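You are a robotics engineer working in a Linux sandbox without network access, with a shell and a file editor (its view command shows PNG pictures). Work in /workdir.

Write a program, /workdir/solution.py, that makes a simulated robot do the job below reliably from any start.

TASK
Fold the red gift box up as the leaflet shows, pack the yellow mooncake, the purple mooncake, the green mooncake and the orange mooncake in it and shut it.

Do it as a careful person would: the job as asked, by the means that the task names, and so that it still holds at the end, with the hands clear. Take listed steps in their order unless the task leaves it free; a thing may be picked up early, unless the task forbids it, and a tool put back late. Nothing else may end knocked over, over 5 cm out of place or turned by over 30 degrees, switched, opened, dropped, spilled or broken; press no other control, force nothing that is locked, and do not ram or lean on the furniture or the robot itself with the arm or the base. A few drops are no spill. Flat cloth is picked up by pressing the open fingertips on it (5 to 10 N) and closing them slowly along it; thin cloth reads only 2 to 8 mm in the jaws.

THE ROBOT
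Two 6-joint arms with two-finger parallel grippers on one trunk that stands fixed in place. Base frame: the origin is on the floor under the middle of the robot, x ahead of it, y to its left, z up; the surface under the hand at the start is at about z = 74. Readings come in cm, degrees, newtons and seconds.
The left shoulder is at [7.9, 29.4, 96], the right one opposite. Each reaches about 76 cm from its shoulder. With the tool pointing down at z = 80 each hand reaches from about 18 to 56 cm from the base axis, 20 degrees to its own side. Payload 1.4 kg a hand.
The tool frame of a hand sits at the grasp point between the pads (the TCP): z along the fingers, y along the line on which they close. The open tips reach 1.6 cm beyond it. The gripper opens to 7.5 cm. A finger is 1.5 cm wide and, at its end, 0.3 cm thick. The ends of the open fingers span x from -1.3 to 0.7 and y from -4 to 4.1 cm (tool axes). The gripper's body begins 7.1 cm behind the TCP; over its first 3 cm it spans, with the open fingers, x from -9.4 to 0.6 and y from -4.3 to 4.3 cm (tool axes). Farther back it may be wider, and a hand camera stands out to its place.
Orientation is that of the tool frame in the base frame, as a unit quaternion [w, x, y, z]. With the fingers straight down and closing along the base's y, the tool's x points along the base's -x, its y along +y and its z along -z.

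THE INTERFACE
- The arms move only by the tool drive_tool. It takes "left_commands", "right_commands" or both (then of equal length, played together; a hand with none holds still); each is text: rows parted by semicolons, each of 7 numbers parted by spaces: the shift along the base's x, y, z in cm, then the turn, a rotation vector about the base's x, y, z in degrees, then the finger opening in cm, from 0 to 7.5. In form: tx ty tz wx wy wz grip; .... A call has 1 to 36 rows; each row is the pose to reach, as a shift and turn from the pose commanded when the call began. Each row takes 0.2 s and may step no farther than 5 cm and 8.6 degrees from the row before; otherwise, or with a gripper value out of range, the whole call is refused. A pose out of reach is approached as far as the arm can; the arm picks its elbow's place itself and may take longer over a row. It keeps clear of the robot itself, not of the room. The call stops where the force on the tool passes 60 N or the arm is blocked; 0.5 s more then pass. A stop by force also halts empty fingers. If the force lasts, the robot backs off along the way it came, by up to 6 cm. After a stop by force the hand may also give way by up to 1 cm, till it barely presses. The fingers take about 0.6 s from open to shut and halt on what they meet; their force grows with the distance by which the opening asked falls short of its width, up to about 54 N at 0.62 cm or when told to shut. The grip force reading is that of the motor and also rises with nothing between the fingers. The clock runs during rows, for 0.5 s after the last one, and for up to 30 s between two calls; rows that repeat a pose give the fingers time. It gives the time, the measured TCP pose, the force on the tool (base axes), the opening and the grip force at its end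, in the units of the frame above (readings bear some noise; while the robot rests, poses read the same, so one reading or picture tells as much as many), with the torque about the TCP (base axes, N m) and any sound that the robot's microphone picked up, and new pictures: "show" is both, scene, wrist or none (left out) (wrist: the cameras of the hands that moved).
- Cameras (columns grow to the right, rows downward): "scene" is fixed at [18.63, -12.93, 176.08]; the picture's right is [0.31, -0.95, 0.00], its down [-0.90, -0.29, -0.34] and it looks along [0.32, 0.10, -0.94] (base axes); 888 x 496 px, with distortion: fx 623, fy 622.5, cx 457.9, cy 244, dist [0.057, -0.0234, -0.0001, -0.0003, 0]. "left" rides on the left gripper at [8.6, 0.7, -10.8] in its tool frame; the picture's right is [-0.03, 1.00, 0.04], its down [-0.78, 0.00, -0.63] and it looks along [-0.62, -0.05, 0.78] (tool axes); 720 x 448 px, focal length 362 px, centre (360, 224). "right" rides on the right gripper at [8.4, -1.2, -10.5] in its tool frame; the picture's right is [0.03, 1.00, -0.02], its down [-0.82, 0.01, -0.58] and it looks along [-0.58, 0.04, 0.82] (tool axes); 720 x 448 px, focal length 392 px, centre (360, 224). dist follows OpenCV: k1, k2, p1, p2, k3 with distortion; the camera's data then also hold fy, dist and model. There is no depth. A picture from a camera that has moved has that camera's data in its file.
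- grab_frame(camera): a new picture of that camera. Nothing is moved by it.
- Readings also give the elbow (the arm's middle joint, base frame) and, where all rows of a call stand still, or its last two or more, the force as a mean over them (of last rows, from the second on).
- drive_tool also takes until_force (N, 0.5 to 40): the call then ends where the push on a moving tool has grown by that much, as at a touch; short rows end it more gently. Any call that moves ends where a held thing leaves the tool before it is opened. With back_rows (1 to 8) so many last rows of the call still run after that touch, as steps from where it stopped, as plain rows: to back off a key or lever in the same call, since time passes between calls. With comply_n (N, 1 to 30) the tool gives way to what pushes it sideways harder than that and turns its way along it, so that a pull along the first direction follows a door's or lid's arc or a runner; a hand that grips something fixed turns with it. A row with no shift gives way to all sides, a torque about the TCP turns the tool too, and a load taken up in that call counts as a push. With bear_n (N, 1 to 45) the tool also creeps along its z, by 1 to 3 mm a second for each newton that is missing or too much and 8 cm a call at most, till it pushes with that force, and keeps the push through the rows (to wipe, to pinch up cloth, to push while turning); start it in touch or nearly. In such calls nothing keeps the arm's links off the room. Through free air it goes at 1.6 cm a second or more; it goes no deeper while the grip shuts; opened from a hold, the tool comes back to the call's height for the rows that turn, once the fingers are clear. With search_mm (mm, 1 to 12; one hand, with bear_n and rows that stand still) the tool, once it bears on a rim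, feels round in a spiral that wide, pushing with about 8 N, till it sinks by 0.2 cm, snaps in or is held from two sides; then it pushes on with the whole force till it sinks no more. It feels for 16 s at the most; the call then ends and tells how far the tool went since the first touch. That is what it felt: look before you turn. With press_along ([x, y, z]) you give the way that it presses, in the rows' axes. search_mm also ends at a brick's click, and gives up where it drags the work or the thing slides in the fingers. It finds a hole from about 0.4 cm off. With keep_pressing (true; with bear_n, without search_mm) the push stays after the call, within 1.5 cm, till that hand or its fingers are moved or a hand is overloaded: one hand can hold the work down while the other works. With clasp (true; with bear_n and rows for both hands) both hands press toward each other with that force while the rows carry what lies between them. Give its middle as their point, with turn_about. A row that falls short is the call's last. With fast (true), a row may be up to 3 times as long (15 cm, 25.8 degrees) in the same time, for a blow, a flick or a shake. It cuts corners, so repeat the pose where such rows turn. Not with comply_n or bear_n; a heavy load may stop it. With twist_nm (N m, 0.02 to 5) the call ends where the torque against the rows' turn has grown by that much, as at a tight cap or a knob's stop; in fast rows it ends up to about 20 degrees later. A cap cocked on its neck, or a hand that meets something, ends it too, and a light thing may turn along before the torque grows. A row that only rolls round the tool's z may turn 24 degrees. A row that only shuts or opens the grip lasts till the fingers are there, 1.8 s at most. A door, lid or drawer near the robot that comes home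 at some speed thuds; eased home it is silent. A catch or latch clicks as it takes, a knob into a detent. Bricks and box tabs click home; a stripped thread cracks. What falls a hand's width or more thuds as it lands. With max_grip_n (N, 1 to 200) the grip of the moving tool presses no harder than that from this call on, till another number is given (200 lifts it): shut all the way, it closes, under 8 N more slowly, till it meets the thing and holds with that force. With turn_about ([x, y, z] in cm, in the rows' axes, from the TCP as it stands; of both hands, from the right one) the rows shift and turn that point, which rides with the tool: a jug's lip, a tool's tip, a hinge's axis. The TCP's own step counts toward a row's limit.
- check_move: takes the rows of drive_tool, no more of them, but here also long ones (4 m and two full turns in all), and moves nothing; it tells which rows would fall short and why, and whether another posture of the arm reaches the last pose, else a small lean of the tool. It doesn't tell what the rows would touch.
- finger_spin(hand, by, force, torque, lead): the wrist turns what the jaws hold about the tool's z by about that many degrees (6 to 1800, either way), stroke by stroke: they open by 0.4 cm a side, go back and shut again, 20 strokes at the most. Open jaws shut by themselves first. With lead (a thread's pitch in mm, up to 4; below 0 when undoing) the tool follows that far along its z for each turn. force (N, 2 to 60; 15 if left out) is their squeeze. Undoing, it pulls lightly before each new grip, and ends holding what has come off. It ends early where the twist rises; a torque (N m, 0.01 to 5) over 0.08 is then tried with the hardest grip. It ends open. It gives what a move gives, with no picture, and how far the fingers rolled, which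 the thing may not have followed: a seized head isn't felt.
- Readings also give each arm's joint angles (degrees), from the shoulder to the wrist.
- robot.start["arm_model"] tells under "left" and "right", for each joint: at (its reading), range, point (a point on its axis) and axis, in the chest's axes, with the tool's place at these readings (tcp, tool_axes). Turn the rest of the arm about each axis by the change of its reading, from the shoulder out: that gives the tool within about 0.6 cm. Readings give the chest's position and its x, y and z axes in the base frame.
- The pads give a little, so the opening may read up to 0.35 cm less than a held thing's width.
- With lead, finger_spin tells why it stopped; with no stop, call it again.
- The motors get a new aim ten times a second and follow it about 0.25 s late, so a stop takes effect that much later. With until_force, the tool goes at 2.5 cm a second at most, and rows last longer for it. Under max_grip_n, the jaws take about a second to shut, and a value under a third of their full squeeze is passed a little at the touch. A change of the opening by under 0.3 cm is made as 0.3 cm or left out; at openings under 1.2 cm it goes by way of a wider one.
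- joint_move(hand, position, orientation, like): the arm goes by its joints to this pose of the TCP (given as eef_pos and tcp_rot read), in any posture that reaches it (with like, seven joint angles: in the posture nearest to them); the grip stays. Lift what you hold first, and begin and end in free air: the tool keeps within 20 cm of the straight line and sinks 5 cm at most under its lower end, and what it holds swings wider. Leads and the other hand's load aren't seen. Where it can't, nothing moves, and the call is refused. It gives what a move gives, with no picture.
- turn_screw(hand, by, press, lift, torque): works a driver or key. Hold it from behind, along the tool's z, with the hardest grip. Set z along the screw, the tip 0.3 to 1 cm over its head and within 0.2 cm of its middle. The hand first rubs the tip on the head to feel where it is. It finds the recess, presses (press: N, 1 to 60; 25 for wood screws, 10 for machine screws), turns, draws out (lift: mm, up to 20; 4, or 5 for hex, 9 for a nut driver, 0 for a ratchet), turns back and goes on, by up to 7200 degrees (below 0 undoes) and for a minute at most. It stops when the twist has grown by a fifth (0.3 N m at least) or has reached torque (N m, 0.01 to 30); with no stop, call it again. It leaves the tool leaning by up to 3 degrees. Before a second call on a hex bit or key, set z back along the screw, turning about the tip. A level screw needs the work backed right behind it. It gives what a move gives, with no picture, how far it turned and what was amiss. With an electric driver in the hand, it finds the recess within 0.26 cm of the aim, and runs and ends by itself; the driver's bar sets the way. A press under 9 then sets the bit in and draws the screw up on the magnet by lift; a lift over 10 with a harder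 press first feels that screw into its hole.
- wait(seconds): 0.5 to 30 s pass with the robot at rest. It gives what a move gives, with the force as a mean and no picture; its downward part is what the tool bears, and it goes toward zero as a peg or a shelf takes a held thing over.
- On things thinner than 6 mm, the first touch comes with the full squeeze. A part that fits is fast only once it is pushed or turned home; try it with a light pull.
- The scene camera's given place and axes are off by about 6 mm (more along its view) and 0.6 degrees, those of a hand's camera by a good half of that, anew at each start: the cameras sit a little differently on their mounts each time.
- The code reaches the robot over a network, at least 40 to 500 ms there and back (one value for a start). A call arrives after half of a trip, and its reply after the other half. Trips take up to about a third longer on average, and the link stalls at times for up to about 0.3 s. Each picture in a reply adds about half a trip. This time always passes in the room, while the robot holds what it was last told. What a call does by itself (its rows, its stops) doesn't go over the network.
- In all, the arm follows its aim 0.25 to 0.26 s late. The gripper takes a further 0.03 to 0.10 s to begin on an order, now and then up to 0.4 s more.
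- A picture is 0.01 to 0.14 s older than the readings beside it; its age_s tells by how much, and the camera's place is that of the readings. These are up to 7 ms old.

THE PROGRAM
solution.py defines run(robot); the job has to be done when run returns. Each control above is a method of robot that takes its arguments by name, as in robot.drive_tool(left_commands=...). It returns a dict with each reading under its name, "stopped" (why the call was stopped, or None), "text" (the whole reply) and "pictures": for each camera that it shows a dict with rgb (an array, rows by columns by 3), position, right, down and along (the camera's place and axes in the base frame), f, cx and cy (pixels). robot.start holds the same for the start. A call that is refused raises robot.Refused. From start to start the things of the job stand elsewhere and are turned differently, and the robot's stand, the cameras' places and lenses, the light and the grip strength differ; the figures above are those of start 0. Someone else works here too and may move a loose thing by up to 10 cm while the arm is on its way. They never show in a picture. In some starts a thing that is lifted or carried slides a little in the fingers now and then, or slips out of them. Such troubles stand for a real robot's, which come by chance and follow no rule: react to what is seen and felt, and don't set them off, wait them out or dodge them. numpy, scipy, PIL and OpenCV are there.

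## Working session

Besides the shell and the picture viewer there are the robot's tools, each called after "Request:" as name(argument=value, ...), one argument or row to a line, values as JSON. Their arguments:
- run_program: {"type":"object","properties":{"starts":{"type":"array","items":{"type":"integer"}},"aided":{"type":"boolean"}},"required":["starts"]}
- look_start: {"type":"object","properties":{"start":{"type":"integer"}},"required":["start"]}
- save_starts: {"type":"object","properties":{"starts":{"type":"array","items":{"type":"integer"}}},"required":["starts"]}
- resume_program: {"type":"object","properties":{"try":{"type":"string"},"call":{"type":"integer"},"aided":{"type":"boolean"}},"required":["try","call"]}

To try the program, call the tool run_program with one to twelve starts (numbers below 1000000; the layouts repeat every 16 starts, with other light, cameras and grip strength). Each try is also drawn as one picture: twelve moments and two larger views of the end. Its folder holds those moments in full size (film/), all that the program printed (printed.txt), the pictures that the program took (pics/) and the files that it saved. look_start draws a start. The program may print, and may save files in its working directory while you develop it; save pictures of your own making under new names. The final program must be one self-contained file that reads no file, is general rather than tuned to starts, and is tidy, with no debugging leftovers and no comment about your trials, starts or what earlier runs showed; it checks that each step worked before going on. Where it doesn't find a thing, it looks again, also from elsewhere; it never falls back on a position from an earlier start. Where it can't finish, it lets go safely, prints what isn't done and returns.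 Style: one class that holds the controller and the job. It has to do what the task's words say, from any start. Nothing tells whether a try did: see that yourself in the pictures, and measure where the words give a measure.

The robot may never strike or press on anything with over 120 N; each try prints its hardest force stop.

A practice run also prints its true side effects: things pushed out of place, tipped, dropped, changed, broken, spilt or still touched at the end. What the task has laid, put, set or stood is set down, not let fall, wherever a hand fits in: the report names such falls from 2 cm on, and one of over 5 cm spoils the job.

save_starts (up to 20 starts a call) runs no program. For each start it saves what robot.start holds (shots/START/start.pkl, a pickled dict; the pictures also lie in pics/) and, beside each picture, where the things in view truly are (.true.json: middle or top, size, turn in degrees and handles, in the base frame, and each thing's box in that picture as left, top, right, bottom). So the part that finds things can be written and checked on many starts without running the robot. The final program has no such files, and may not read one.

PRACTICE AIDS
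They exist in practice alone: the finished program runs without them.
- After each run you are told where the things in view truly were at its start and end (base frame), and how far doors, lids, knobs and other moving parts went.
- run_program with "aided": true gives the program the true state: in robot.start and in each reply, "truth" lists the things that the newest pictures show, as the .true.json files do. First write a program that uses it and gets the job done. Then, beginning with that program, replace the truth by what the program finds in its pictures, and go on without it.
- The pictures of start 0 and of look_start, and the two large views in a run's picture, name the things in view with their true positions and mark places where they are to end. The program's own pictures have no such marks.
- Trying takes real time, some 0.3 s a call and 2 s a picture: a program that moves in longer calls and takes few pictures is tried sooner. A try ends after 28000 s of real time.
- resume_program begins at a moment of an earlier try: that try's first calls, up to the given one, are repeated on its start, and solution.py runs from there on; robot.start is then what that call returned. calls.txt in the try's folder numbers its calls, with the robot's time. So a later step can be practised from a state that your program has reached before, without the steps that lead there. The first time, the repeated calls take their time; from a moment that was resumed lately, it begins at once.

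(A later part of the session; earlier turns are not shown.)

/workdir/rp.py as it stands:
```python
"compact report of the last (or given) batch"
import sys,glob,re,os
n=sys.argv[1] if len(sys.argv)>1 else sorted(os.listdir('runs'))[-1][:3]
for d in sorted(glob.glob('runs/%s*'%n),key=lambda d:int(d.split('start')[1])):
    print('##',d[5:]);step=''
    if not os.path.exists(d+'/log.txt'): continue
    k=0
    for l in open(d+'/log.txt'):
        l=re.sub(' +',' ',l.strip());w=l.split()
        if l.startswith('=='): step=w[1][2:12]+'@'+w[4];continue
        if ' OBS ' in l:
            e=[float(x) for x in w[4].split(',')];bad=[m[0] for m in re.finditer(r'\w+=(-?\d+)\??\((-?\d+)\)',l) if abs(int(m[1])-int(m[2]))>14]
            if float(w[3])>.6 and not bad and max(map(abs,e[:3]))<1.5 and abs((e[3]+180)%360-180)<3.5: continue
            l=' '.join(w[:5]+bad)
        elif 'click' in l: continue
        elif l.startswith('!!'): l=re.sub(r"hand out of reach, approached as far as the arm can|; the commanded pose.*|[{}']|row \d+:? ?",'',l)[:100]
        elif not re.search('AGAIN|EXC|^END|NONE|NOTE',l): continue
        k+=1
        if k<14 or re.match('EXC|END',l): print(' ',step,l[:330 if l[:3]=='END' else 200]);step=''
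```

```bash
cd /workdir && python3 rp.py | cut -c1-260 | head -150
```

```text
## 097_start0
  fold_end_w@129 228 OBS lrs 0.77 0.1,-0.4,-0.3,-0.5 lfe=-40?(0)
   -- fold the front wall 229 AGAIN1
  fold_ears(@266 337 OBS rs 0.77 -0.0,-0.5,-0.3,-0.5 rfe=87?(-72)
   340 OBS rs 0.78 0.0,-0.6,-0.3,0.4 rfe=87?(-72)
   343 OBS rs 0.80 0.0,-0.5,-0.2,0.3 rfe=87?(-72)
   365 OBS ls 0.86 -0.1,-0.4,-0.2,-0.2 rfe=-72?(-45)
   374 OBS ls 0.86 -0.1,-0.4,-0.2,-0.1 rfe=-72?(-45)
   396 OBS ls 0.84 -0.1,-0.6,-0.2,-0.2 rfe=-72?(-45)
   414 OBS ls 0.88 -0.0,-0.6,-0.2,-0.4 rfe=-72?(-45)
  fold_side_@414 417 OBS ls 0.88 0.0,-0.5,-0.3,-0.2 rfe=-72?(-45)
   427 OBS ls 0.86 -0.1,-0.7,-0.3,-0.3 rfe=-72?(-45)
   431 OBS ls 0.85 -0.0,-0.7,-0.3,-0.3 rfe=-72?(-45)
   443 OBS ls 0.88 -0.1,-0.6,-0.3,-0.1 rfe=-72?(-44)
  pack_cakes@531 EXC Refused('it found no way there; nothing moved') [('pack_cakes', 1791), ('<genexpr>', 1791), ('pack', 1655), ('put', 1597), ('travel', 926), ('regain', 833), ('g', 11), ('call', 68), ('_answer', 54
   END 553 t964 box(46.0 2.3 74.2 -4 t0) yel(41.3 52.1 75.2 -58 t0) pur(47.1 -37.1 75.2 -101 t0) gre(48.0 6.3 83.2 86 t0) ora(37.9 -42.8 75.2 -23 t0) rfe=-66 fw=87 lfe=90 lwt=91 low=90 liw=89 row=90 rwt=90 riw=89 lbe=90 bw=89 llw=6 rbe=90
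## 097_start1
  survey()@0 !! right : "(the arm would meet the robots body; short by 1.0 cm and 0.0 degrees)"
   EXC Refused('it found no way there; nothing moved') [('survey', 949), ('travel', 926), ('regain', 833), ('g', 11), ('call', 68), ('_answer', 54)]
   END 18 t33 box(30.5 -1.2 73.3 -54 t0) yel(48.1 -42.2 74.3 -24 t0) pur(36.5 33.5 74.3 79 t0) gre(40.3 -34.8 74.3 64 t0) ora(59.5 36.4 74.3 -41 t0)
## 097_start2
  make_room(@24 41 MEAS pur d18.9 NONE
   82 MEAS pur d7.3 NONE
   84 MEAS pur d7.3 NONE
  fold_end_w@179 274 OBS lrs 0.82 -0.3,-0.1,0.0,-0.1 lfe=-40?(0) rfe=-40?(0)
   -- fold the front wall 275 AGAIN1
   288 OBS lrs 0.75 -0.1,0.1,-0.0,0.5 lfe=-40?(0) rfe=-40?(0)
  fold_side_@465 519 OBS ls 0.82 -0.2,-0.1,-0.0,0.3 rwt=58?(40)
  fold_lid_f@716 772 OBS ls 0.87 -0.1,0.1,0.0,0.8 llw=117?(97)
   778 OBS ls 0.91 -0.1,0.2,0.0,0.7 llw=114?(97)
  close_box(@819 867 OBS ls 0.77 -0.1,0.2,0.1,0.3 lid=82(55) tf=89(54)
   END 868 t1802 box(44.0 -6.6 75.1 12 t0) yel[3.3 -3.4 1.3] pur[-3.1 3.7 1.3] gre[-2.4 -3.8 1.3] ora[3.4 3.8 1.3] row=90 rwt=87 rfe=90 riw=92 rbe=90 low=90 lwt=89 fw=91 lbe=90 liw=90 lfe=90 bw=91 llw=97 lid=55 rlw=97 tf=54
## 097_start3
  fold_end_w@164 !! right : (the arm is stretched; short by 1.0 cm and 1.0 degrees)
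   264 OBS lrs 0.88 1.0,-0.5,0.0,-0.2 lfe=-40?(0) rfe=-40?(0)
   -- fold the front wall 265 AGAIN1
   278 OBS lrs 0.75 1.0,-0.5,0.0,0.0 lfe=-40?(0) rfe=-40?(0)
  fold_ears(@303 320 OBS ls 0.27 -0.2,-2.4,-4.1,0.9
   NOTE refind 320
   325 OBS lrs 0.39 9.1,-0.5,-4.1,-5.1
   325 OBS lrs 0.70 -1.4,-0.3,-4.2,-0.3
   351 OBS rs 0.25 -0.6,0.4,-4.2,-0.6
   NOTE refind 351
   356 OBS lrs 0.12 9.9,-1.9,-4.2,2.4
   356 OBS lrs 0.60 -2.0,-0.3,-4.3,-1.1
  fold_side_@475 -- fold the right outer wall 492 AGAIN1
  pack_cakes@606 EXC Unfinished('the purple mooncake cannot be picked up') [('pack_cakes', 1791), ('<genexpr>', 1791), ('pack', 1649), ('pick', 1589)]
   END 672 t1294 box(43.5 0.3 75.0 -1 t0) yel[3.3 3.5 1.5] pur(43.1 -44.6 76.2 69 t0) gre(35.6 38.4 76.2 167 t0) ora(37.0 -56.3 76.2 -41 t0) rfe=90 row=90 rwt=90 riw=89 fw=89 lfe=90 rbe=90 low=90 lwt=92 bw=90 liw=88 lbe=90 rlw=7
## 097_start4
  fold_end_w@174 271 OBS lrs 0.84 0.1,0.3,0.1,0.2 lfe=-40?(0) rfe=-40?(0)
   -- fold the front wall 272 AGAIN1
   284 OBS lrs 0.86 0.1,0.0,0.1,0.0 lfe=-40?(0)
  fold_ears(@309 -- fold the right inner wall 347 AGAIN1
   !! stopped: stopped in (right hand): the force on the tool passed its limit at 71 N (the readings ar
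   NOTE 380 the right hand was stopped: stopped in row 7 (right hand): the force on the tool passed it
   !! stops so far: 1, the hardest at 71 N
   !! stops so far: 1, the hardest at 71 N
   !! stops so far: 1, the hardest at 71 N
   !! stops so far: 1, the hardest at 71 N
   !! stops so far: 1, the hardest at 71 N
   !! stops so far: 1, the hardest at 71 N
   NOTE refind 386
  close_box(@894 END 941 t1663 box(45.4 -0.3 73.3 -10 t0) yel[3.1 3.4 1.3] pur[-2.1 -3.2 1.3] gre[3.2 -2.9 1.3] ora[-2.3 3.2 1.3] rwt=90 riw=89 row=90 rfe=90 rbe=90 fw=91 bw=91 rlw=97 lid=55 low=90 liw=93 lwt=86 lfe=90 lbe=90 llw=97 tf=55
## 097_start5
  make_room(@24 36 MEAS ora d8.3 NONE
   38 MEAS gre d6.6 NONE
   40 MEAS gre d8.8 NONE
   42 MEAS gre d9.9 NONE
   44 MEAS gre d6.5 NONE
   46 MEAS ora d17.0 NONE
   48 MEAS ora d17.9 NONE
  fold_end_w@119 !! right : "(the arm would meet the robots body; short by 0.9 cm and 2.0 degrees)"
   !! right : "(the arm would meet the robots body; short by 3.4 cm and 6.0 degrees)"
   !! right : "(the arm would meet the robots body; short by 3.3 cm and 6.0 degrees)"
   !! right : "(the arm would meet the robots body; short by 3.3 cm and 6.0 degrees)"
   NOTE 147 the right hand was stopped: row 1 (row 1: the arm would meet the robot's body; short by 3.
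   !! right : "(the arm would meet the robots body; short by 0.6 cm and 1.0 degrees)"
   EXC Unfinished("the right hand was stopped: row 1 (row 1: the arm would meet the robot's body; short by 1.7 cm and 2.0 degrees)") [('fold_end_walls', 1727), ('bend', 1688), ('until', 88), ('until', 16
   END 152 t211 box(32.9 -5.7 75.0 -19 t0) yel(38.5 33.1 76.0 -167 t0) pur(34.0 -49.9 76.0 70 t0) gre(47.5 -50.3 76.0 -117 t0) ora(48.5 40.0 76.0 104 t0) llw=14
## 097_start6
  make_room(@24 80 MEAS yel d1.2 NONE
   88 MEAS yel d1.3 NONE
   96 MEAS yel d1.4 NONE
  fold_end_w@199 -- slide the box into reach 247 AGAIN1
   !! left : "(the arm cant take that pose from this posture; short by 1.2 cm and 0.0 degrees)"
   !! left : (joint 4 at its end (1 is at the shoulder); short by 1.3 cm and 0.0 degrees)
   315 OBS lrs 0.83 0.2,-0.8,-0.2,-0.9 lfe=-40?(0)
   -- fold the front wall 316 AGAIN1
   328 OBS lrs 0.86 0.0,-1.0,-0.2,-0.4 lfe=-40?(0)
   352 OBS lrs 0.79 -0.1,-0.8,-0.2,-0.8 lfe=-40?(0) rfe=-40?(1)
   -- fold the front wall 353 AGAIN2
  fold_ears(@391 411 OBS ls 0.12 -1.0,-5.3,-5.4,-9.5
   NOTE refind 411
  close_box(@890 END 941 t1604 box(44.6 1.6 73.2 1 t0) yel[-1.8 -3.3 1.3] pur[3.6 3.8 1.3] gre[3.6 -2.4 1.3] ora[-1.8 3.4 1.3] liw=92 lwt=88 low=90 lbe=90 lfe=90 llw=94 rfe=90 bw=91 fw=91 lid=55 row=90 tf=54 rwt=91 riw=88 rbe=90 rlw=96
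## 097_start7
  make_room(@24 !! heard: thud
   135 MEAS gre d6.3 NONE
   !! stopped: stopped in (right hand): the arm was blocked
   EXC Unfinished('the right hand was stopped: stopped in row 6 (right hand): the arm was blocked; the commanded pose is now the measured one') [('make_room', 1717), ('set_aside', 1645), ('locate', 1544)
   END 164 t246 box(41.7 15.5 75.0 20 t0) yel(31.1 63.2 76.0 53 t0) pur(50.2 -21.0 76.0 -5 t0) gre(26.3 59.7 2.0 132 t180) ora(39.6 56.1 76.0 38 t0)
## 097_start8
  survey()@0 3 OBS l 0.59 -0.4,0.1,0.2,-1.0
   5 OBS l 0.54 -0.2,-0.0,0.3,-1.0
   EXC Unfinished('the left hand has no free way') [('survey', 949), ('travel', 922)]
   END 6 t10 box(23.3 -22.5 73.8 -40 t0) yel(29.8 1.9 74.9 -100 t0) gre(49.8 -13.6 74.9 99 t0) ora(4.3 -59.7 74.9 1 t0)
## 097_start10
  fold_end_w@169 266 OBS lrs 0.77 0.1,0.8,-0.2,0.3 rfe=-40?(0)
   -- fold the front wall 267 AGAIN1
   282 OBS lrs 0.77 -0.1,0.5,-0.2,0.2 rfe=-40?(0)
   306 OBS lrs 0.81 -0.0,0.7,-0.2,0.4 rfe=-40?(-1)
  fold_ears(@307 326 OBS ls 0.83 -0.1,0.8,-0.2,0.2 rfe=-40?(-1)
   345 OBS rs 0.90 0.0,0.7,-0.2,0.6 rfe=-40?(-1)
   348 OBS rs 0.89 -0.1,0.8,-0.2,0.6 rfe=-40?(-1)
   351 OBS rs 0.88 -0.1,0.7,-0.1,0.5 rfe=-40?(-1)
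  close_box(@798 END 846 t1517 box(45.9 -1.1 74.6 -5 t0) yel[-2.0 -3.7 1.3] pur[3.5 -3.5 1.3] gre[3.5 3.4 1.3] ora[-1.7 3.5 1.3] low=90 lwt=89 rfe=90 liw=90 lfe=90 lbe=90 row=90 rwt=90 fw=89 riw=89 bw=91 llw=99 lid=91 rbe=90 tf=88 rlw=99
## 097_start12
  make_room(@24 51 MEAS yel d8.0 NONE
   53 MEAS yel d8.0 NONE
  fold_end_w@189 284 OBS lrs 0.81 -0.3,0.1,-0.2,-0.6 lfe=-40?(1)
   -- fold the front wall 285 AGAIN1
   298 OBS lrs 0.83 -0.2,-0.3,-0.2,0.1 lfe=-40?(1)
  fold_ears(@323 396 OBS ls 0.93 -0.4,0.1,-0.3,0.2 lfe=87?(-65)
   399 OBS ls 0.90 -0.3,0.1,-0.2,0.3 lfe=87?(-65)
   -- fold the left front ear 402 AGAIN1
  fold_side_@498 551 OBS ls 0.81 -0.5,-0.1,-0.1,0.1 rlw=30?(75)
   !! stopped: stopped in (right hand): the held thing left the tool
   !! stopped: stopped in (right hand): the held thing left the tool
   !! stopped: stopped in (right hand): the held thing left the tool
   !! stopped: stopped in (right hand): the held thing left the tool
   EXC Refused('-0.006 is not a number from 0 to 7.5') [('fold_side_walls', 1753), ('until', 88), ('until', 1665), ('act', 86), ('<lambda>', 1753), ('fold_side', 1768), ('roll_side', 1339), ('travel', 92
   END 652 t1107 box(42.9 -21.6 73.5 7 t0) yel(35.6 -59.6 74.6 -47 t0) pur(45.7 -52.0 74.6 59 t0) gre(60.1 35.5 74.6 97 t0) ora(47.3 34.7 74.6 98 t0) lfe=89 liw=22 fw=85 riw=70 lbe=86 rwt=36 rfe=84 bw=73 row=52 rbe=84 rlw=45
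## 097_start14
  make_room(@24 108 MEAS pur d10.6 NONE
   110 MEAS pur d10.6 NONE
   !! left : "(the arm cant take that pose from this posture; short by 0.0 cm and 3.0 degrees)"
  fold_end_w@186 280 OBS lrs 0.78 0.1,0.3,-0.5,-0.4 lfe=-40?(0)
   -- fold the front wall 281 AGAIN1
   296 OBS lrs 0.76 -0.1,0.1,-0.5,-0.2 lfe=-40?(0)
  fold_ears(@321 341 OBS ls 0.51 -0.6,-0.3,-4.2,0.3 bw=32(52) lfe=0(-45) liw=50(23)
   361 OBS rs 0.81 0.3,0.4,-0.5,0.6 lfe=0(-45) liw=38(23)
   364 OBS rs 0.84 0.5,0.2,-0.5,0.3 lfe=-0(-45)
   374 OBS rs 0.86 0.5,0.1,-0.5,-0.0 lfe=-0(-45)
   396 OBS rs 0.84 -0.0,-0.2,-0.5,-0.1 lfe=-0(-44)
   414 OBS rs 0.87 0.4,-0.1,-0.5,0.4 lfe=-0(-44)
   418 OBS ls 0.79 0.2,0.2,-0.5,0.3 lfe=0(-44)
  pack_cakes@587 EXC Unfinished('the purple mooncake cannot be picked up') [('pack_cakes', 1791), ('<genexpr>', 1791), ('pack', 1649), ('pick', 1589)]
   END 683 t1126 box(44.6 1.7 73.6 -2 t0) yel[2.4 3.8 1.5] pur(28.6 50.7 74.8 -136 t0) gre[2.8 -3.4 1.5] ora(37.0 -34.0 74.8 -9 t0) lfe=90 low=90 lwt=87 fw=89 liw=92 rfe=90 lbe=90 bw=89 row=90 rwt=90 riw=89 llw=14 rbe=90
```

```bash
cd /workdir && cat src/a_head.py
```

```text
"""Folds a roll-end gift box from its flat blank, packs four mooncakes and shuts the lid.

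Lengths are in cm and angles in degrees.  The box frame has its origin on the table under the
middle of the box floor, X toward the lid and Y to the left.  Hand poses are those of the point
between the fingertips.  They are written for the left hand and mirrored for the right one.
"""
import re
from collections import namedtuple

import cv2
import numpy as np
from scipy.spatial import cKDTree
from scipy.spatial.distance import cdist
from scipy.spatial.transform import Rotation

X, Y, Z = np.eye(3)
SIDE = {'left': 1, 'right': -1}
OTHER = {'left': 'right', 'right': 'left'}
CAKE_HUES = {'purple': (215, 340), 'green': (75, 200), 'yellow': (13, 75), 'orange': (13, 75)}   # the last two go alike
TABLE = 74
CAKE_HEIGHT = 2.4
CAKE_GRIP = 4       # N; well under what dents a cake
SLOPES = (22, 42)   # of the fingers, to pass the front wall and the open lid with a cake
LEAFLET_HALF, LEAFLET_LENGTH, LEAFLET_LEAN = 21, 29.7, 27

# A waypoint; what is left out stays as it was.  `push` is the force that the fingertips exert.
Way = namedtuple('Way', 'at axes grip push', defaults=(None,) * 4)


def turn(vector):
    """Rotation matrix of a rotation vector."""
    return cv2.Rodrigues(np.radians(np.asarray(vector, float)))[0]


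def turn_of(matrix):
    """Rotation vector of a rotation matrix."""
    return Rotation.from_matrix(matrix).as_rotvec(degrees=True)


def sin(angle):
    return np.sin(np.radians(angle))


def cos(angle):
    return np.cos(np.radians(angle))


def bearing(x, y):
    return np.degrees(np.arctan2(y, x))


def wrap(angle, period=360):
    return (angle + period / 2) % period - period / 2


def tool(yaw=0, ahead=0, inward=0):
    """Tool axes: fingers down, tipped away from the camera, tipped to the right, then yawed."""
    return turn(Z * yaw) @ turn(-X * inward) @ turn(-Y * ahead) @ DOWN


def beads(start, end, radii, count):
    """A row of spheres, each as x, y, z, radius."""
    return np.c_[np.linspace(start, end, count), np.linspace(*radii, count)]


# ---------------------------------------------------------------------------- the arm

DOWN = np.diag([-1., 1, -1])
UPPER_ARM, FOREARM, WRIST_LINK = 26.4, np.array([24.5, 0, 6]), 7.4
WRIST_TO_TIP, TCP_TO_TIP = np.array([4.4, 0, 18.23]), 1.6
LOWEST = np.array([-146, -86, -72, -176, -86, -115.])
HIGHEST = np.array([146, 116, 83, -3, 86, 115.])
STIFFNESS = np.array([80, 80, 80, 10, 10, 10.])        # N m per radian

FINGER = np.vstack([beads([.3, .2, -.25], [-.6, 1.2, -6.6], (.25, 1.2), 8),
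                    beads([-.4, .2, -.25], [-5, 1, -5.4], (.25, 1), 8),
                    beads([-1.2, .5, -2.6], [-2.8, 1.2, -6.6], (.5, 1.2), 3),
                    beads([-4.6, 1.1, -6.9], [-8.3, 1.1, -6.9], (1.1, 1.1), 3)])
FINGER_EDGES = np.array([[x, k * (.35 + .28 * up), -up] for up in np.arange(0, 6.1, .25)
                         for x in (.55, -.65 - up) for k in (1, -1)])
PALM = np.vstack([beads([x, -3.2, -9], [x, 3.2, -9], (1.2, 1.2), 4) for x in (-.6, -3.1, -5.7, -8.2)]
                 + [beads([-4.4, 0, -12.1], [-4.4, 0, -19.6], (3, 3), 4),
                    beads([0, .3, -13.3], [7, .9, -13.3], (.8, .8), 5), [[9, 1, -13.3, 2]]])
HEEL = np.array([.6, 0, -8.7])                         # the palm's edge on the camera's side
WRIST = np.array([[8, 0, -7.4, 3.4], [6, 0, -7.4, 3.4], [3, 0, -3, 3], [0, -1, 0, 3.6], [0, 1, 0, 3.6]])
LOWER_LINK = beads([3, 0, 6], [22, 0, 6], (3.3, 3), 7)
UPPER_LINK = beads([0, 0, 10], [0, 0, UPPER_ARM], (4.2, 4.5), 5)
TRUNK = np.array([[-9, -42.7, 77.5], [16.6, 42.7, 85.8]])


def shoulder(hand):
    return np.array([6, 30 * SIDE[hand], 96.])


def links(hand, joints):
    """Origin and axes of the upper arm, the forearm, the wrist and the fingertips."""
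    swing = turn(Z * joints[0])
    upper, fore, wrist = (swing @ turn(Y * pitch) for pitch in np.cumsum(joints[1:4]))
    axes = wrist @ turn(X * joints[4]) @ turn(Z * joints[5]) @ DOWN
    root = shoulder(hand) + 2 * swing[:, 0]
    elbow = root + UPPER_ARM * upper[:, 2]
    knuckle = elbow + fore @ FOREARM
    tip = knuckle - WRIST_LINK * wrist[:, 2] + axes @ WRIST_TO_TIP
    return (root, upper), (elbow, fore), (knuckle, wrist), (tip, axes)


def jacobian(hand, joints):
    """Motion of the fingertips (shift, then turn) per radian of each joint."""
    (root, upper), (elbow, _), (knuckle, wrist), (tip, axes) = links(hand, joints)
    centre = tip - axes @ WRIST_TO_TIP
    about = np.array([Z, upper[:, 1], upper[:, 1], upper[:, 1], wrist[:, 0], -axes[:, 2]])
    arms = tip - np.array([shoulder(hand), root, elbow, knuckle, centre, centre])
    return np.c_[np.cross(about, arms), about].T


def solve_arm(hand, tip, axes, offsets=0):
    """Motor angles for a fingertip pose; at the joints' limits the place counts more than the axes."""
    centre = tip - axes @ WRIST_TO_TIP - shoulder(hand)
    swing = bearing(*centre[:2])
    m = turn(-Z * swing) @ axes @ DOWN
    pitch = bearing(m[2, 2], m[0, 2])
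    out = np.hypot(*centre[:2]) - 2 + WRIST_LINK * sin(pitch)
    up = centre[2] + WRIST_LINK * cos(pitch)
    fore = np.linalg.norm(FOREARM)
    bend = (out ** 2 + up ** 2 - UPPER_ARM ** 2 - fore ** 2) / (2 * UPPER_ARM * fore)
    bend = np.degrees(np.arccos(np.clip(bend, -1, 1)))
    lift = bearing(up, out) - bearing(UPPER_ARM + fore * cos(bend), fore * sin(bend))
    elbow = bend - 90 + bearing(FOREARM[0], FOREARM[2])
    exact = np.array([swing, lift, elbow, pitch - lift - elbow,
                      -bearing(np.hypot(*m[1, :2]), m[1, 2]), bearing(m[1, 1], m[1, 0])]) - offsets
    joints = np.clip(exact, LOWEST, HIGHEST)
    if (joints == exact).all():
        return joints
    weight = np.array([1, 1, 1, 3, 3, 3.])
    for _ in range(15):
        at, has = links(hand, joints + offsets)[3]
        miss = np.r_[tip - at, cv2.Rodrigues(axes @ has.T)[0][:, 0]] * weight
        slope = jacobian(hand, joints + offsets) * weight[:, None]
        for _ in range(3):
            step = np.degrees(np.linalg.solve(slope.T @ slope + .3 * np.eye(6), slope.T @ miss))
            slope[:, ((joints <= LOWEST) & (step < 0)) | ((joints >= HIGHEST) & (step > 0))] = 0
        joints = np.clip(joints + step / max(1, np.abs(step).max() / 15), LOWEST, HIGHEST)
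        if np.abs(step).max() < .05:
            break
    return joints


# ---------------------------------------------------------------------------- the blank

CARD = .3
FLOOR_X, FLOOR_Y, WALL = 6.4, 9.8, 6.3
EAR_Y, EAR, WALL_TOP, FLAP = 9.5, 6., .7, 13.1
LID_Y, LID, WING, TUCK = 8.76, 12.5, 5.35, 5.8
RIDGE = FLOOR_X + WALL + LID
SPRING = .022       # N cm for each cm of a crease and each degree beyond its angle of rest
Panel = namedtuple('Panel', 'parent pivot axis outline')


def set_after(angle):
    """The angle to which a crease springs back after it has been held at this one."""
    return .62 * (angle - 10)


def cut_blank():
    """The panels as they lie flat, each hinged to its parent."""
    panels = {}

    def add(name, parent, pivot, away, outline):
        panels[name] = Panel(parent, np.array([*pivot, CARD / 2]), np.cross(away, Z), np.array(outline))

    def both(half):
        return half + [(x, -y) for x, y in reversed(half)]

    top, end = FLOOR_X + WALL, FLOOR_X + WALL + LID
    add('floor', None, (0, 0), X, both([(-FLOOR_X, FLOOR_Y), (FLOOR_X, FLOOR_Y)]))
    for wall, e in (('front', -1), ('back', 1)):
        add(wall + ' wall', 'floor', (e * FLOOR_X, 0), e * X, both([(e * FLOOR_X, EAR_Y), (e * top, EAR_Y)]))
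    add('lid', 'back wall', (top, 0), X, both([(top, LID_Y), (end, LID_Y)]))
    corner = [(end + TUCK - 2.8 + 2.8 * sin(a), 5.45 + 2.8 * cos(a)) for a in (0, 30, 60, 90)]
    add('tuck flap', 'lid', (end, 0), X, both([(end, 8.25)] + corner))
    ear = np.array([(6.7, EAR_Y), (6.7, EAR_Y + EAR), (10.8, EAR_Y + EAR), (12.2, 13.2), (12.4, EAR_Y)])
    wing = np.array([(13, LID_Y), (13.2, 9.7), (13.9, 10.9), (15.2, 12.3),
                     (18.1, LID_Y + WING), (22.6, LID_Y + WING), (24.6, LID_Y)])
    creases = FLOOR_Y + np.array([0, WALL, WALL + WALL_TOP, FLAP])
    strips = (('outer wall', FLOOR_X, FLOOR_X), ('wall top', 6.05, 6.05), ('inner wall', 6.05, 5.8))
    for side, k in SIDE.items():
        for wall, e in (('front', -1), ('back', 1)):
            add(f'{side} {wall} ear', wall + ' wall', (0, k * EAR_Y), k * Y, ear * (e, k))
        add(side + ' lid wing', 'lid', (0, k * LID_Y), k * Y, wing * (1, k))
        parent = 'floor'
        for (name, a, b), near, far in zip(strips, k * creases, k * creases[1:]):
            add(f'{side} {name}', parent, (0, near), k * Y, [(-a, near), (-b, far), (b, far), (a, near)])
            parent = f'{side} {name}'
    return panels


def trace_rims(panels):
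    """Each panel's bounding lines, and points on its rim: panel, x, y, outward normal, is it a cut."""
    bounds = np.tile([0, 0, 1.], (len(panels), 10, 1))
    points = []
    for i, panel in enumerate(panels.values()):
        for j, (a, b) in enumerate(zip(panel.outline, np.roll(panel.outline, -1, 0))):
            length = np.linalg.norm(b - a)
            normal = (b - a)[::-1] * (1, -1) / length
            normal *= np.sign(normal @ (a - panel.outline.mean(0)))
            bounds[i, j] = *normal, normal @ a
            count = max(1, int(length / .7))
            points += [(i, *(a + (b - a) * (n + .5) / count), *normal) for n in range(count)]
    points = np.array(points)
    points = points[(points[:, 1] > -12) | (np.abs(points[:, 2]) > 1.3)]       # not at the thumb notch
    beyond = points[:, 1:3] + .1 * points[:, 3:]
    joined = (bounds[..., :2] @ beyond.T < bounds[..., 2:]).all(1).any(0)
    return bounds, np.c_[points, ~joined]


def dot_faces(bounds, rim):
    """Points all over the panels: the panel of each, and its place on the flat blank."""
    grid = np.mgrid[-13:32:1.2, -24:24:1.2].reshape(2, -1)
    panel, spot = np.nonzero((bounds[..., :2] @ grid < bounds[..., 2:]).all(1))
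    return np.r_[panel, rim[:, 0].astype(int)], np.r_[grid.T[spot], rim[:, 1:3]]


PANELS = cut_blank()
NAMES = list(PANELS)
BOUNDS, RIM = trace_rims(PANELS)
FACES = dot_faces(BOUNDS, RIM)


def carried_by(name):
    """The panel and those on which it hangs."""
    return [name] + carried_by(PANELS[name].parent) if name else []


HANGS_ON = np.array([[other in carried_by(name) for other in NAMES[1:]] for name in NAMES])

# ---------------------------------------------------------------------------- what is estimated
# One vector holds the box (x, y, z, heading), its crease angles, the errors of the arms (base shift
# and turn, joint offsets, tool turn), of the cameras' mounts and of the newest pictures, and
# last how far the box has rocked back onto its back wall.

CREASE = {name: 3 + i for i, name in enumerate(NAMES) if i}
ARM = {'left': slice(20, 35), 'right': slice(35, 50)}
MOUNT = {'left': slice(50, 56), 'right': slice(56, 62), 'scene': slice(62, 68)}
JITTER = {'left': slice(68, 74), 'right': slice(74, 80), 'scene': slice(80, 86)}
ROCK = 86
ARM_SPREAD = [.55] * 3 + [.6] * 3 + [.3, .4, .4, 2, 2, 2] + [.2] * 3
MOUNT_SPREAD = [.35] * 3 + [.3] * 3
JITTER_SPREAD = [.08] * 3 + [.15] * 3
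FIRST_SPREAD = np.array([3, 3, 1.5, 5] + [.1] * 16 + ARM_SPREAD * 2 + MOUNT_SPREAD * 2
                        + [.7, .7, 1.2, .7, .7, .7] + JITTER_SPREAD * 3 + [.01])


def panel_frames(state):
    """For each panel, the turn and the shift that take it from the flat blank to its place."""
    heading, rock = turn(Z * state[3]), turn(Y * state[ROCK])
    turns, shifts = [heading @ rock], [state[:3] + heading @ (X - rock @ X) * FLOOR_X]
    for name in NAMES[1:]:
        panel = PANELS[name]
        parent = NAMES.index(panel.parent)
        fold = turn(panel.axis * state[CREASE[name]])
        turns.append(turns[parent] @ fold)
        shifts.append(shifts[parent] + turns[parent] @ (panel.pivot - fold @ panel.pivot))
    return np.array(turns), np.array(shifts)


def true_links(state, hand, motors):
    """The arm's links where they truly are at these motor angles."""
    error = state[ARM[hand]]
    base, foot = turn(error[3:6]), shoulder(hand)
    frames = [(foot + error[:3] + base @ (at - foot), base @ axes)
              for at, axes in links(hand, motors + error[6:12])]
    return frames[:3] + [(frames[3][0], frames[3][1] @ turn(error[12:]))]


def on_leaflet(pose, spots):
    """Points of the leaflet, given across (-1 to 1) and up its face (0 to 1)."""
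    x, y, z, heading = pose
    side, up = (spots * np.array([LEAFLET_HALF, LEAFLET_LENGTH])).T
    back = up * sin(LEAFLET_LEAN)
    return np.stack([x + back * cos(heading) - side * sin(heading), y + back * sin(heading) + side * cos(heading),
                     z + up * cos(LEAFLET_LEAN)], -1)


def project(picture, pose, points):
    """Pixels at which a camera with this pose sees the points."""
    seen = (points - pose[0]) @ pose[1]
    flat = seen[..., :2] / np.maximum(seen[..., 2:], .5)
    if 'dist' in picture:
        r = np.minimum((flat ** 2).sum(-1, keepdims=True), 2.5)
        k1, k2, _, _, k3 = picture['dist']
        flat = flat * (1 + r * (k1 + r * (k2 + r * k3)))
    return flat * (picture['f'], picture.get('fy', picture['f'])) + (picture['cx'], picture['cy'])


def sample(image, pixels):
    return cv2.remap(image, pixels.astype(np.float32), None, cv2.INTER_LINEAR)


def redness(rgb):
    smooth = cv2.GaussianBlur(rgb.astype(np.float32), (0, 0), .6)
    return (smooth[..., 0] - smooth[..., 1]) / (smooth[..., 0] + smooth[..., 1] + 12)


WORLD = np.zeros(4)
SIDE_WALL = ('outer wall', 'wall top', 'inner wall')
END = {'front': -1, 'back': 1}
TRAVEL = {'ear': (-60, 126), 'lid': (0, 94), 'flap': (0, 106)}      # where other than 0 to 126
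SURE = .5       # the share of the expected outline that has to be found
LOOSE = 6       # a crease angle in more doubt than this is searched for over its whole range
```

```bash
cd /workdir && cat src/b_see.py
```

```text
View = namedtuple('View', 'camera picture motors red shade free')
Square = namedtuple('Square', 'score place size hue')


class Unfinished(Exception):
    """A step that could not be done."""


class GiftBoxJob:
    """The controller of both arms and the job that they do."""

    def __init__(self, robot):
        self.robot = robot
        self.reading = robot.start
        self.state = np.zeros(len(FIRST_SPREAD))
        self.state[2] = TABLE
        self.doubt = np.diag(FIRST_SPREAD ** 2)
        self.commanded = {hand: self.read_tcp(hand) for hand in SIDE}
        self.aim = {hand: self.motors(hand) for hand in SIDE}
        self.grip = dict.fromkeys(SIDE, 7.5)
        self.push = {hand: np.zeros(3) for hand in SIDE}
        self.contact = {hand: np.zeros(3) for hand in SIDE}     # where the hand bears its downward push
        self.drag = {hand: np.zeros(6) for hand in SIDE}
        self.trim = {hand: np.zeros(6) for hand in SIDE}
        self.adrift = set()
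        self.idle = set(SIDE)
        self.holding = set()
        self.red_level = {}
        self.leaflet = None
        self.table_front = None
        self.cake_size = 5.5
        self.cakes = {}
        self.carried = {}
        self.first = 'left'
        self.clicks = 0
        self.locked = set()

    # ------------------------------------------------------------------------ readings

    def take(self, reading):
        self.reading = reading
        self.clicks += (reading.get('heard') or '').count('click')

    def read_tcp(self, hand):
        w, x, y, z = self.reading[hand + '_tcp_rot']
        return np.array(self.reading[hand + '_eef_pos']), Rotation.from_quat([x, y, z, w]).as_matrix()

    def motors(self, hand):
        q, k = self.reading[hand + '_joint angles'], SIDE[hand]
        return np.array([-k * q[0], q[1], q[3] - 90, q[4] - 90, k * (q[5] - 90), k * q[6]])

    def width(self, hand):
        return self.reading[hand + '_width']

    def angle(self, panel):
        return self.state[CREASE[panel]]

    def body(self, hand, motors=None, grip=None):
        """The arm as spheres, the fingers first."""
        motors = self.motors(hand) if motors is None else motors
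        finger = FINGER + (0, (self.width(hand) if grip is None or hand in self.carried else grip) / 2, 0, 0)
        load = [(x, y, -.6 * x - .5, 1.3) for x in (-1.8, 1.8) for y in (-1.9, 1.9) if hand in self.carried]
        gripper = np.vstack([finger, finger * (1, -1, 1, 1), PALM * (1, SIDE[hand], 1, 1), *load])
        parts = zip((gripper, WRIST, LOWER_LINK, UPPER_LINK), true_links(self.state, hand, motors)[::-1])
        return np.vstack([np.c_[part[:, :3] @ axes.T + at, part[:, 3]] for part, (at, axes) in parts])

    # ------------------------------------------------------------------------ seeing

    def camera_pose(self, state, view):
        picture = view.picture
        at = np.array(picture['position'], float)
        axes = np.array([picture['right'], picture['down'], picture['along']], float).T
        if view.camera in SIDE:
            read, read_axes = links(view.camera, view.motors)[3]
            tip, tip_axes = true_links(state, view.camera, view.motors)[3]
            fix = tip_axes @ read_axes.T
            at, axes = tip + fix @ (at - read), fix @ axes
        error = state[MOUNT[view.camera]] + state[JITTER[view.camera]]
        return at + axes @ error[:3], axes @ turn(error[3:])

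    def view(self, camera, picture=None):
        """A picture with its map of red card (+1, else -1) and of where no arm is in the way."""
        picture = picture or self.robot.grab_frame(camera=camera)['pictures'][camera]
        red = redness(picture['rgb'])
        if camera not in self.red_level and (red > .33).mean() > (.005 if camera == 'scene' else .04):
            self.red_level[camera] = np.median(red[red > .33])
        red = np.clip((red - self.red_level.get(camera, .43) + .1) / .06, -1, 1).astype(np.float32)
        shade = np.log(cv2.GaussianBlur(picture['rgb'][..., 0].astype(np.float32), (0, 0), .9) + 20)
        view = View(camera, picture, self.motors(camera) if camera in SIDE else None, red, shade, np.ones_like(red))
        pose = self.camera_pose(self.state, view)
        arms = np.vstack([self.body(hand) for hand in SIDE if hand != camera])
        for spheres, share in ((self.cake_spheres(), .01), (arms, 0)):
            depths = (spheres[:, :3] - pose[0]) @ pose[1][:, 2]
            for pixel, depth, radius in zip(project(picture, pose, spheres[:, :3]), depths, spheres[:, 3]):
                if depth > radius + 1:
                    cv2.circle(view.free, pixel.astype(int).tolist(), int(picture['f'] * (radius + .8) / depth), share, -1)
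        if camera in SIDE:
            tip, axes = true_links(self.state, camera, view.motors)[3]
            finger = np.array([[.8, -.2, .3], [.8, .6, .3], [-1, -.2, .3], [-9, -.2, -5.6], [.8, -.2, -9],
                               [.8, 2.9, -6], [.8, 2.9, -9], [-9, 2.9, -6]]) + Y * self.width(camera) / 2
            palm = np.array([[x, y, z] for x in (-9, .8) for y in (-4.8, 4.8) for z in (-6.7, -14)])
            for part in (finger, finger * (1, -1, 1), palm):
                hull = cv2.convexHull(project(picture, pose, part @ axes.T + tip).astype(np.int32))
                cv2.fillConvexPoly(view.free, hull, 0)
        return view

    def cake_spheres(self):
        spots = [(*(cake[:3] + turn(Z * cake[3]) @ (x, y, 1.2)), 1.3) for cake in self.cakes.values()
                 for x in (-1.9, 0, 1.9) for y in (-1.9, 0, 1.9)]
        return np.array(spots).reshape(-1, 4)

    def outline(self, view, pose, frames):
        """Rim points in view: panel, place, pixel, outward normal, and whether red ends there or just changes its shade."""
        turns, shifts = frames
        eye = np.einsum('pji,pj->pi', turns, pose[0] - shifts)
        panel = RIM[:, 0].astype(int)
        facing = np.sign(eye[panel, 2:] - CARD / 2)
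        points = np.einsum('pij,pj->pi', turns[panel], np.c_[RIM[:, 1:3], (1 + facing) * CARD / 2]) + shifts[panel]
        outward = np.einsum('pij,pj->pi', turns[panel, :, :2], RIM[:, 3:5])
        through = -facing * turns[panel, :, 2]
        pixel, along, within, behind = project(view.picture, pose, np.array(
            [points, points + .1 * np.cross(outward, through), points - outward, points + CARD * through]))
        normal = (along - pixel)[:, ::-1] * (1, -1)
        normal /= np.linalg.norm(normal, axis=1, keepdims=True) + 1e-9
        face = ((pixel - within) * normal).sum(1)
        normal *= np.sign(face)[:, None]
        cut_shows = (RIM[:, 5] > 0) & (((behind - pixel) * normal).sum(1) > 2.2)
        depth = (points - pose[0]) @ pose[1][:, 2]
        keep = np.flatnonzero((np.abs(face) > 2) & (depth > 3) & (sample(view.free, pixel[None])[0] > .99))
        rays = points[keep] - pose[0]
        beside = rays + (normal[keep] @ pose[1][:, :2].T) * (.25 + depth[keep, None] * 2 / view.picture['f'])

        def hits(rays):
            local = rays @ turns
            reach = (CARD / 2 - eye[:, 2:]) / (local[..., 2] + 1e-9)
            spots = eye[:, None, :2] + local[..., :2] * reach[..., None]
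            hit = (BOUNDS[..., :2] @ spots.transpose(0, 2, 1) < BOUNDS[..., 2:] + .05).all(1) & (reach > 0)
            hit &= np.arange(len(NAMES))[:, None] != panel[keep]
            return np.where(hit, reach, np.inf)

        beyond = hits(beside)
        ends = cut_shows[keep] | np.isinf(beyond.min(0))
        askew = np.abs((turns[beyond.argmin(0), :, 2] * through[keep]).sum(1)) < .85
        shows = (hits(rays).min(0) > 1) & (ends | askew)
        keep = keep[shows]
        return panel[keep], points[keep], pixel[keep], normal[keep], ends[shows]

    @staticmethod
    def find_edges(view, pixel, normal, reach):
        """How far along each normal the nearest end of red card lies, and whether there is one."""
        steps = np.arange(-reach - 3, reach + 4)
        lines = pixel[:, None] + normal[:, None] * steps[:, None]
        red = sample(view.red, lines)
        ends = ((red[:, 3:-3] > 0) & (red[:, 4:-2] <= 0) & (red[:, 1:-5] + red[:, 2:-4] > 1)
                & (sample(view.free, lines)[:, 5:-1] > .99))
        best = np.where(ends, np.abs(steps[3:-3]), 999).argmin(1)
        rows = np.arange(len(best))
        inner, outer = red[rows, best + 3], red[rows, best + 4]
        return steps[best + 3] + inner / np.maximum(inner - outer, 1e-3), ends[rows, best]

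    @staticmethod
    def find_shading(view, pixel, normal):
        """How clearly, from 0 to 1, the brightness changes across each rim point."""
        steps = np.arange(-4.5, 5)
        lines = pixel[:, None] + normal[:, None] * steps[:, None]
        shade = sum(sample(view.shade, lines + normal[:, None, ::-1] * (aside, -aside)) for aside in (-2, 0, 2)) / 3
        change = np.clip(np.abs(shade[:, 3:] - shade[:, :-3]) / .11 - .3, 0, 1)
        return (change * np.exp(-((steps[3:] - 1.5) / 5) ** 2)).max(1)

    def camera_slopes(self, view):
        """Shift and turn of the camera per unit of each estimated quantity."""
        at, axes = self.camera_pose(self.state, view)
        slopes = np.zeros((6, len(self.state)))
        for i in np.r_[MOUNT[view.camera], JITTER[view.camera], ARM.get(view.camera, slice(0))]:
            moved = self.state.copy()
            moved[i] += .1
            new_at, new_axes = self.camera_pose(moved, view)
            spin = np.linalg.solve(axes.T, new_axes.T).T
            slopes[:, i] = np.r_[new_at - at, (spin - spin.T)[[2, 0, 1], [1, 2, 0]] / 2] * 10
        return slopes

    def fit(self, views, slopes, state, reaches):
        """Moves the estimate until the box's outline lies on the edges in the views."""
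        prior = np.linalg.inv(self.doubt)
        before = np.where(np.diag(self.doubt) > LOOSE ** 2, state, self.state)
        state, known = state.copy(), prior
        for reach in reaches:
            turns, shifts = frames = panel_frames(state)
            hinges = np.array([turns[i] @ PANELS[name].axis for i, name in enumerate(NAMES)])[1:]
            pivots = np.array([turns[i] @ PANELS[name].pivot + shifts[i] for i, name in enumerate(NAMES)])[1:]
            rows, misses = [np.zeros((0, len(state)))], [np.zeros(0)]
            for view, slope in zip(views, slopes):
                at, axes = pose = self.camera_pose(state, view)
                panel, points, pixel, normal, ends = self.outline(view, pose, frames)
                if not len(panel):
                    continue
                miss, found = self.find_edges(view, pixel, normal, reach)
                seen = (points - at) @ axes
                pull = (np.c_[normal, -(normal * seen[:, :2]).sum(1) / seen[:, 2]] @ axes.T
                        * view.picture['f'] / seen[:, 2:])
                row = -np.c_[pull, np.cross(points - at, pull)] @ slope
                row[:, :3] = pull
                row[:, 3] = np.radians(np.cross(points - state[:3], pull)[:, 2])
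                row[:, 4:20] = HANGS_ON[panel] * np.radians(np.cross(points, pull) @ hinges.T
                                                           + pull @ np.cross(pivots, hinges).T)
                rows.append(row[found & ends])
                misses.append(miss[found & ends])
            rows, misses, step = np.vstack(rows), np.concatenate(misses), np.zeros(len(state))
            for scale in (reach, reach / 2, reach / 3, reach / 3):
                weighted = rows.T / (1 + ((misses - rows @ step) / scale) ** 2) ** 2 / (reach / 2.5) ** 2
                known = prior + weighted @ rows
                step = np.linalg.solve(known, weighted @ misses + prior @ (before - state))
            state += step
        return state, known

    def agreement(self, views, state):
        """How well the views bear the estimate out: a score, and the share of the outline that is found."""
        turns, shifts = frames = panel_frames(state)
        score = found = expected = 0
        for view in views:
            pose = self.camera_pose(state, view)
            _, _, pixel, normal, ends = self.outline(view, pose, frames)
            if len(pixel):
                miss, there = self.find_edges(view, pixel, normal, 6)
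                found += (there * np.exp(-(miss / 3) ** 2))[ends].sum()
                expected += ends.sum()
                score += 1.5 * (self.find_shading(view, pixel, normal) - .62)[~ends].sum()
            drawn = np.zeros(view.red[::4, ::4].shape, np.uint8)
            for panel, spin, shift in zip(PANELS.values(), turns, shifts):
                corners = project(view.picture, pose, panel.outline @ spin[:, :2].T + spin[:, 2] * CARD / 2 + shift)
                cv2.fillConvexPoly(drawn, (corners * 4).astype(np.int32), 1, shift=4)
            wrong = (drawn > 0) != (view.red[::4, ::4] > 0)
            cell = 4 * np.linalg.norm(pose[0] - state[:3]) / view.picture['f']
            score -= (wrong * view.free[::4, ::4]).sum() * cell ** 2
        return score + 1.5 * found - .5 * expected, found / max(expected, 30)

    def observe(self, *cameras, views=()):
        """Looks through the cameras and updates the estimate; tells the share of the outline that fits."""
        views = list(views) + [self.view(camera) for camera in cameras]
        for view in views:
            self.forget(JITTER[view.camera], 0, JITTER_SPREAD)
            if view.camera in SIDE:
                self.doubt[ARM[view.camera], ARM[view.camera]] += np.eye(15) * .03 ** 2
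        slopes = [self.camera_slopes(view) for view in views]
        spread = np.sqrt(np.diag(self.doubt))

        def rate(state):
            score, share = self.agreement(views, state)
            return score - 4 * np.log1p(((state - self.state)[:20] / spread[:20]) ** 2 / 2).sum(), share

        def settle(state):
            state = self.fit(views, slopes, state, (40, 28, 18, 12, 8))[0]
            scatter = {}
            for i in 4 + np.flatnonzero(spread[4:20] > 3):
                angles = np.arange(*TRAVEL.get(NAMES[i - 3].split()[-1], (0, 126)), 3.)
                angles = angles[np.abs(angles - self.state[i]) < (200 if spread[i] > LOOSE else 18)]
                trials = np.tile(state, (len(angles) + 1, 1))
                trials[1:, i] = angles
                scores = np.array([rate(trial)[0] for trial in trials])
                state = trials[scores.argmax()]
                if spread[i] > LOOSE or abs(state[i] - self.state[i]) > LOOSE:
                    scatter[i] = np.sqrt(np.average((trials[:, i] - state[i]) ** 2, weights=np.exp((scores - scores.max()) / 3)) + 4)
            state, known = self.fit(views, slopes, state, (8, 5, 4, 4))
            return (*rate(state), state, known, scatter)

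        best = settle(self.state)
        for stray in np.vstack([np.eye(4)[[0, 1, 3]] * size for size in (1.5, -1.5, 3.5, -3.5)]):
            if best[1] > .72:
                break
            guess = self.state.copy()
            guess[:4] += stray * np.maximum(spread[:4], (1, 1, 0, 4))
            best = max(best, settle(guess), key=lambda result: result[0])
        if best[1] > SURE:
            before, self.state, self.doubt = self.state, best[2], np.linalg.inv(best[3])
            for i, scatter in best[4].items():
                if scatter > LOOSE:
                    self.forget(i, before[i], max(spread[i], 8))
                elif scatter ** 2 < self.doubt[i, i]:
                    self.forget(i, self.state[i], scatter)
        return best[1]

    def forget(self, part, value, spread):
        part = np.r_[part]
        self.state[part] = value
        self.doubt[part, :] = self.doubt[:, part] = 0
        self.doubt[part, part] = np.square(spread)

    def expect(self, angles=None, slide=.5, spread=12):
        """After a touch the box may have slid, and these creases should stand near these angles."""
        stirred = [(4 if abs(self.angle(name)) > 8 else name == 'lid') * (name not in self.locked) for name in CREASE]
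        self.doubt[:20, :20] += np.diag([slide, slide, 0, 4 * slide, *stirred]) ** 2
        for name, angle in (angles or {}).items():
            self.forget(CREASE[name], angle, spread)

    def find_blank(self, views, headings):
        """A first guess of where the box lies, from the views laid out on the table top."""
        ground = np.stack(np.meshgrid(np.arange(-30., 120), np.arange(-90., 90), self.state[2] + CARD, indexing='ij'), -1)[:, :, 0]
        scores = np.zeros((len(headings), 76, 106))
        for view in views:
            pose = self.camera_pose(self.state, view)
            ray, ahead = self.state[:3] - pose[0], (ground - pose[0]) @ pose[1][:, 2] > 3
            plan = sample((view.red + .4) * view.free, project(view.picture, pose, ground)) * ahead
            for heading, score in zip(headings, scores):
                shape = np.zeros((75, 75), np.float32)
                for panel, spin, shift in zip(PANELS.values(), *panel_frames(np.r_[0, 0, 0, heading, self.state[4:]])):
                    corners = panel.outline @ spin[:, :2].T + shift
                    corners = (corners - corners[:, 2:] * ray / ray[2])[:, 1::-1] + 37
                    cv2.fillConvexPoly(shape, (corners * 16).astype(np.int32), 1, shift=4)
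                score += cv2.matchTemplate(plan, 1.5 * shape - .5 * cv2.dilate(shape, np.ones((7, 7))), cv2.TM_CCORR)
        best, row, column = np.unravel_index(scores.argmax(), scores.shape)
        self.forget([0, 1, 3], (*ground[row + 37, column + 37, :2], headings[best]), FIRST_SPREAD[[0, 1, 3]])

    def find_fingertips(self, views):
        """Corrects the mount of a hand's camera by where it sees the open fingertips."""
        hand, picture = views[-1].camera, views[-1].picture
        bright = cv2.GaussianBlur(np.max([v.picture['rgb'][..., 0] for v in views], 0).astype(np.float32), (0, 0), .8)
        corners = np.array([[.45, k * (self.width(hand) / 2 + .19), -.05] for k in (1, -1)])

        def expected(state):
            tip, axes = true_links(state, hand, views[-1].motors)[3]
            return project(picture, self.camera_pose(state, views[-1]), corners @ axes.T + tip).ravel()

        self.forget(JITTER[hand], 0, JITTER_SPREAD)
        seen = []
        for left, top in expected(self.state).reshape(2, 2).astype(int) - 50:
            window = bright[top:top + 115, left:left + 100]
            dark, ground = np.percentile(window[-15:], 12), np.percentile(window[:25], 30)
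            _, labels = cv2.connectedComponents((window < (dark + ground) / 2).astype(np.uint8))
            rows, columns = np.nonzero(labels == 1 + np.bincount(labels[-1], minlength=2)[1:].argmax())
            if ground < 1.6 * dark or not len(rows) or rows[0] == 0 or (rows < rows[0] + 3).sum() > 30:
                return False
            seen += [left + columns[rows < rows[0] + 3].mean(), top + rows[0] - .5]
        slope = np.zeros((4, len(self.state)))
        for i in np.r_[MOUNT[hand]]:
            slope[:, i] = (expected(self.state + .1 * np.eye(len(self.state))[i]) - expected(self.state)) * 10
        miss = seen - expected(self.state)
        weight = np.linalg.inv(slope @ self.doubt @ slope.T + np.eye(4) * 1.5)
        if miss @ weight @ miss > 25:
            return False
        gain = self.doubt @ slope.T @ weight
        self.state = self.state + gain @ miss
        self.doubt = self.doubt - gain @ slope @ self.doubt
        return True

    def find_leaflet(self, views):
        """Finds the pale printed sheet that leans on its stand: the middle of its lower edge, and its heading."""
        x, y, off = np.mgrid[10:110:2., -80:81:2., -35:36:3.5].reshape(3, -1, 21, 1)
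        poses = np.array([x, y, 0 * x + self.state[2], bearing(x, y) + off])
        rim = np.array([(side, up, 0, out) for side in np.linspace(-.9, .9, 8) for up, out in ((0, -1), (1, 1))]
                       + [(side, up, side, 0) for up in np.linspace(.08, .9, 7) for side in (-1, 1)])
        spots = rim[:, :2] - .05 * rim[:, 2:], rim[:, :2] + .05 * rim[:, 2:], np.mgrid[-.75:1:.5, .15:1:.25].reshape(2, -1).T
        score = 0
        for view in views:
            pose = self.camera_pose(self.state, view)
            inner, outer, face = (project(view.picture, pose, on_leaflet(poses, part)).reshape(len(x), -1, 2) for part in spots)
            pale = np.log(cv2.medianBlur(view.picture['rgb'], 5).min(2).astype(np.float32) + 10)
            ink = np.minimum(cv2.morphologyEx(pale, cv2.MORPH_GRADIENT, np.ones((21, 21))), .7)
            step = np.clip(sample(pale, inner) - sample(pale, outer), -.1, .3)
            for gain in ((step - .1) * sample(view.free, inner) * sample(view.free, outer),
                         .3 * (sample(ink, face) - .5) * sample(view.free, face)):
                score = score + gain.reshape(len(x), 21, -1).sum(2)
        self.leaflet = poses.reshape(4, -1)[:, score.argmax()]

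    def squares(self, view, middle, span, step, sizes, headings):
        """Square tops in the colour of a cake around a point, the clearest first."""
        pose, found = self.camera_pose(self.state, view), []
        image = np.log(view.picture['rgb'].astype(np.float32) + 15)
        grid = np.moveaxis(np.mgrid[-span:span:step, -span:span:step], 0, -1)
        length, margin = 2 * int(2.2 / step) + 1, max(1.5, .17 / step)
        for heading in headings:
            points = middle + grid @ turn(Z * heading)[:, :2].T
            pixels = project(view.picture, pose, points + CAKE_HEIGHT * Z)
            top = sample(image, pixels)
            shown = (sample(view.free, pixels) > 0) & ((points - pose[0]) @ pose[1][:, 2] > 5)
            shown = cv2.blur(shown.astype(np.float32), (int(6 / step),) * 2) > .85
            bands = cv2.blur(top, (length, 1)), cv2.blur(top, (1, length))
            for size in sizes:
                inner, outer = (np.array([np.roll(band, k * round(size / 2 / step + out), axis)
                                          for axis, band in enumerate(bands) for k in (1, -1)]) for out in (-margin, margin))
                edges = np.minimum(np.linalg.norm(inner - outer, axis=-1), 1)
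                blotches = np.linalg.norm(inner - inner.mean(0), axis=-1).mean(0)
                score = (1.6 * edges.min(0) + .4 * edges.mean(0) - 2 * blotches) * shown
                for i, j in np.argwhere((score > .28) & (score == cv2.dilate(score, np.ones((length, length))))):
                    colour = np.exp(np.median(inner[:, i, j], 0)) - 15
                    hue, saturation, _ = cv2.cvtColor(colour[None, None], cv2.COLOR_RGB2HSV)[0, 0]
                    stands_out = (inner - outer)[:, i, j, 0].min() > .03
                    if (70 < hue < 340 and saturation > .2) or (14 < hue <= 70 and saturation > .45 and stands_out):
                        found.append(Square(score[i, j], np.r_[points[i, j], heading], size, hue))
        found.sort(key=lambda square: -square.score)
        return [square for i, square in enumerate(found)
                if all(np.linalg.norm(square.place[:2] - other.place[:2]) > 4 for other in found[:i])]
```

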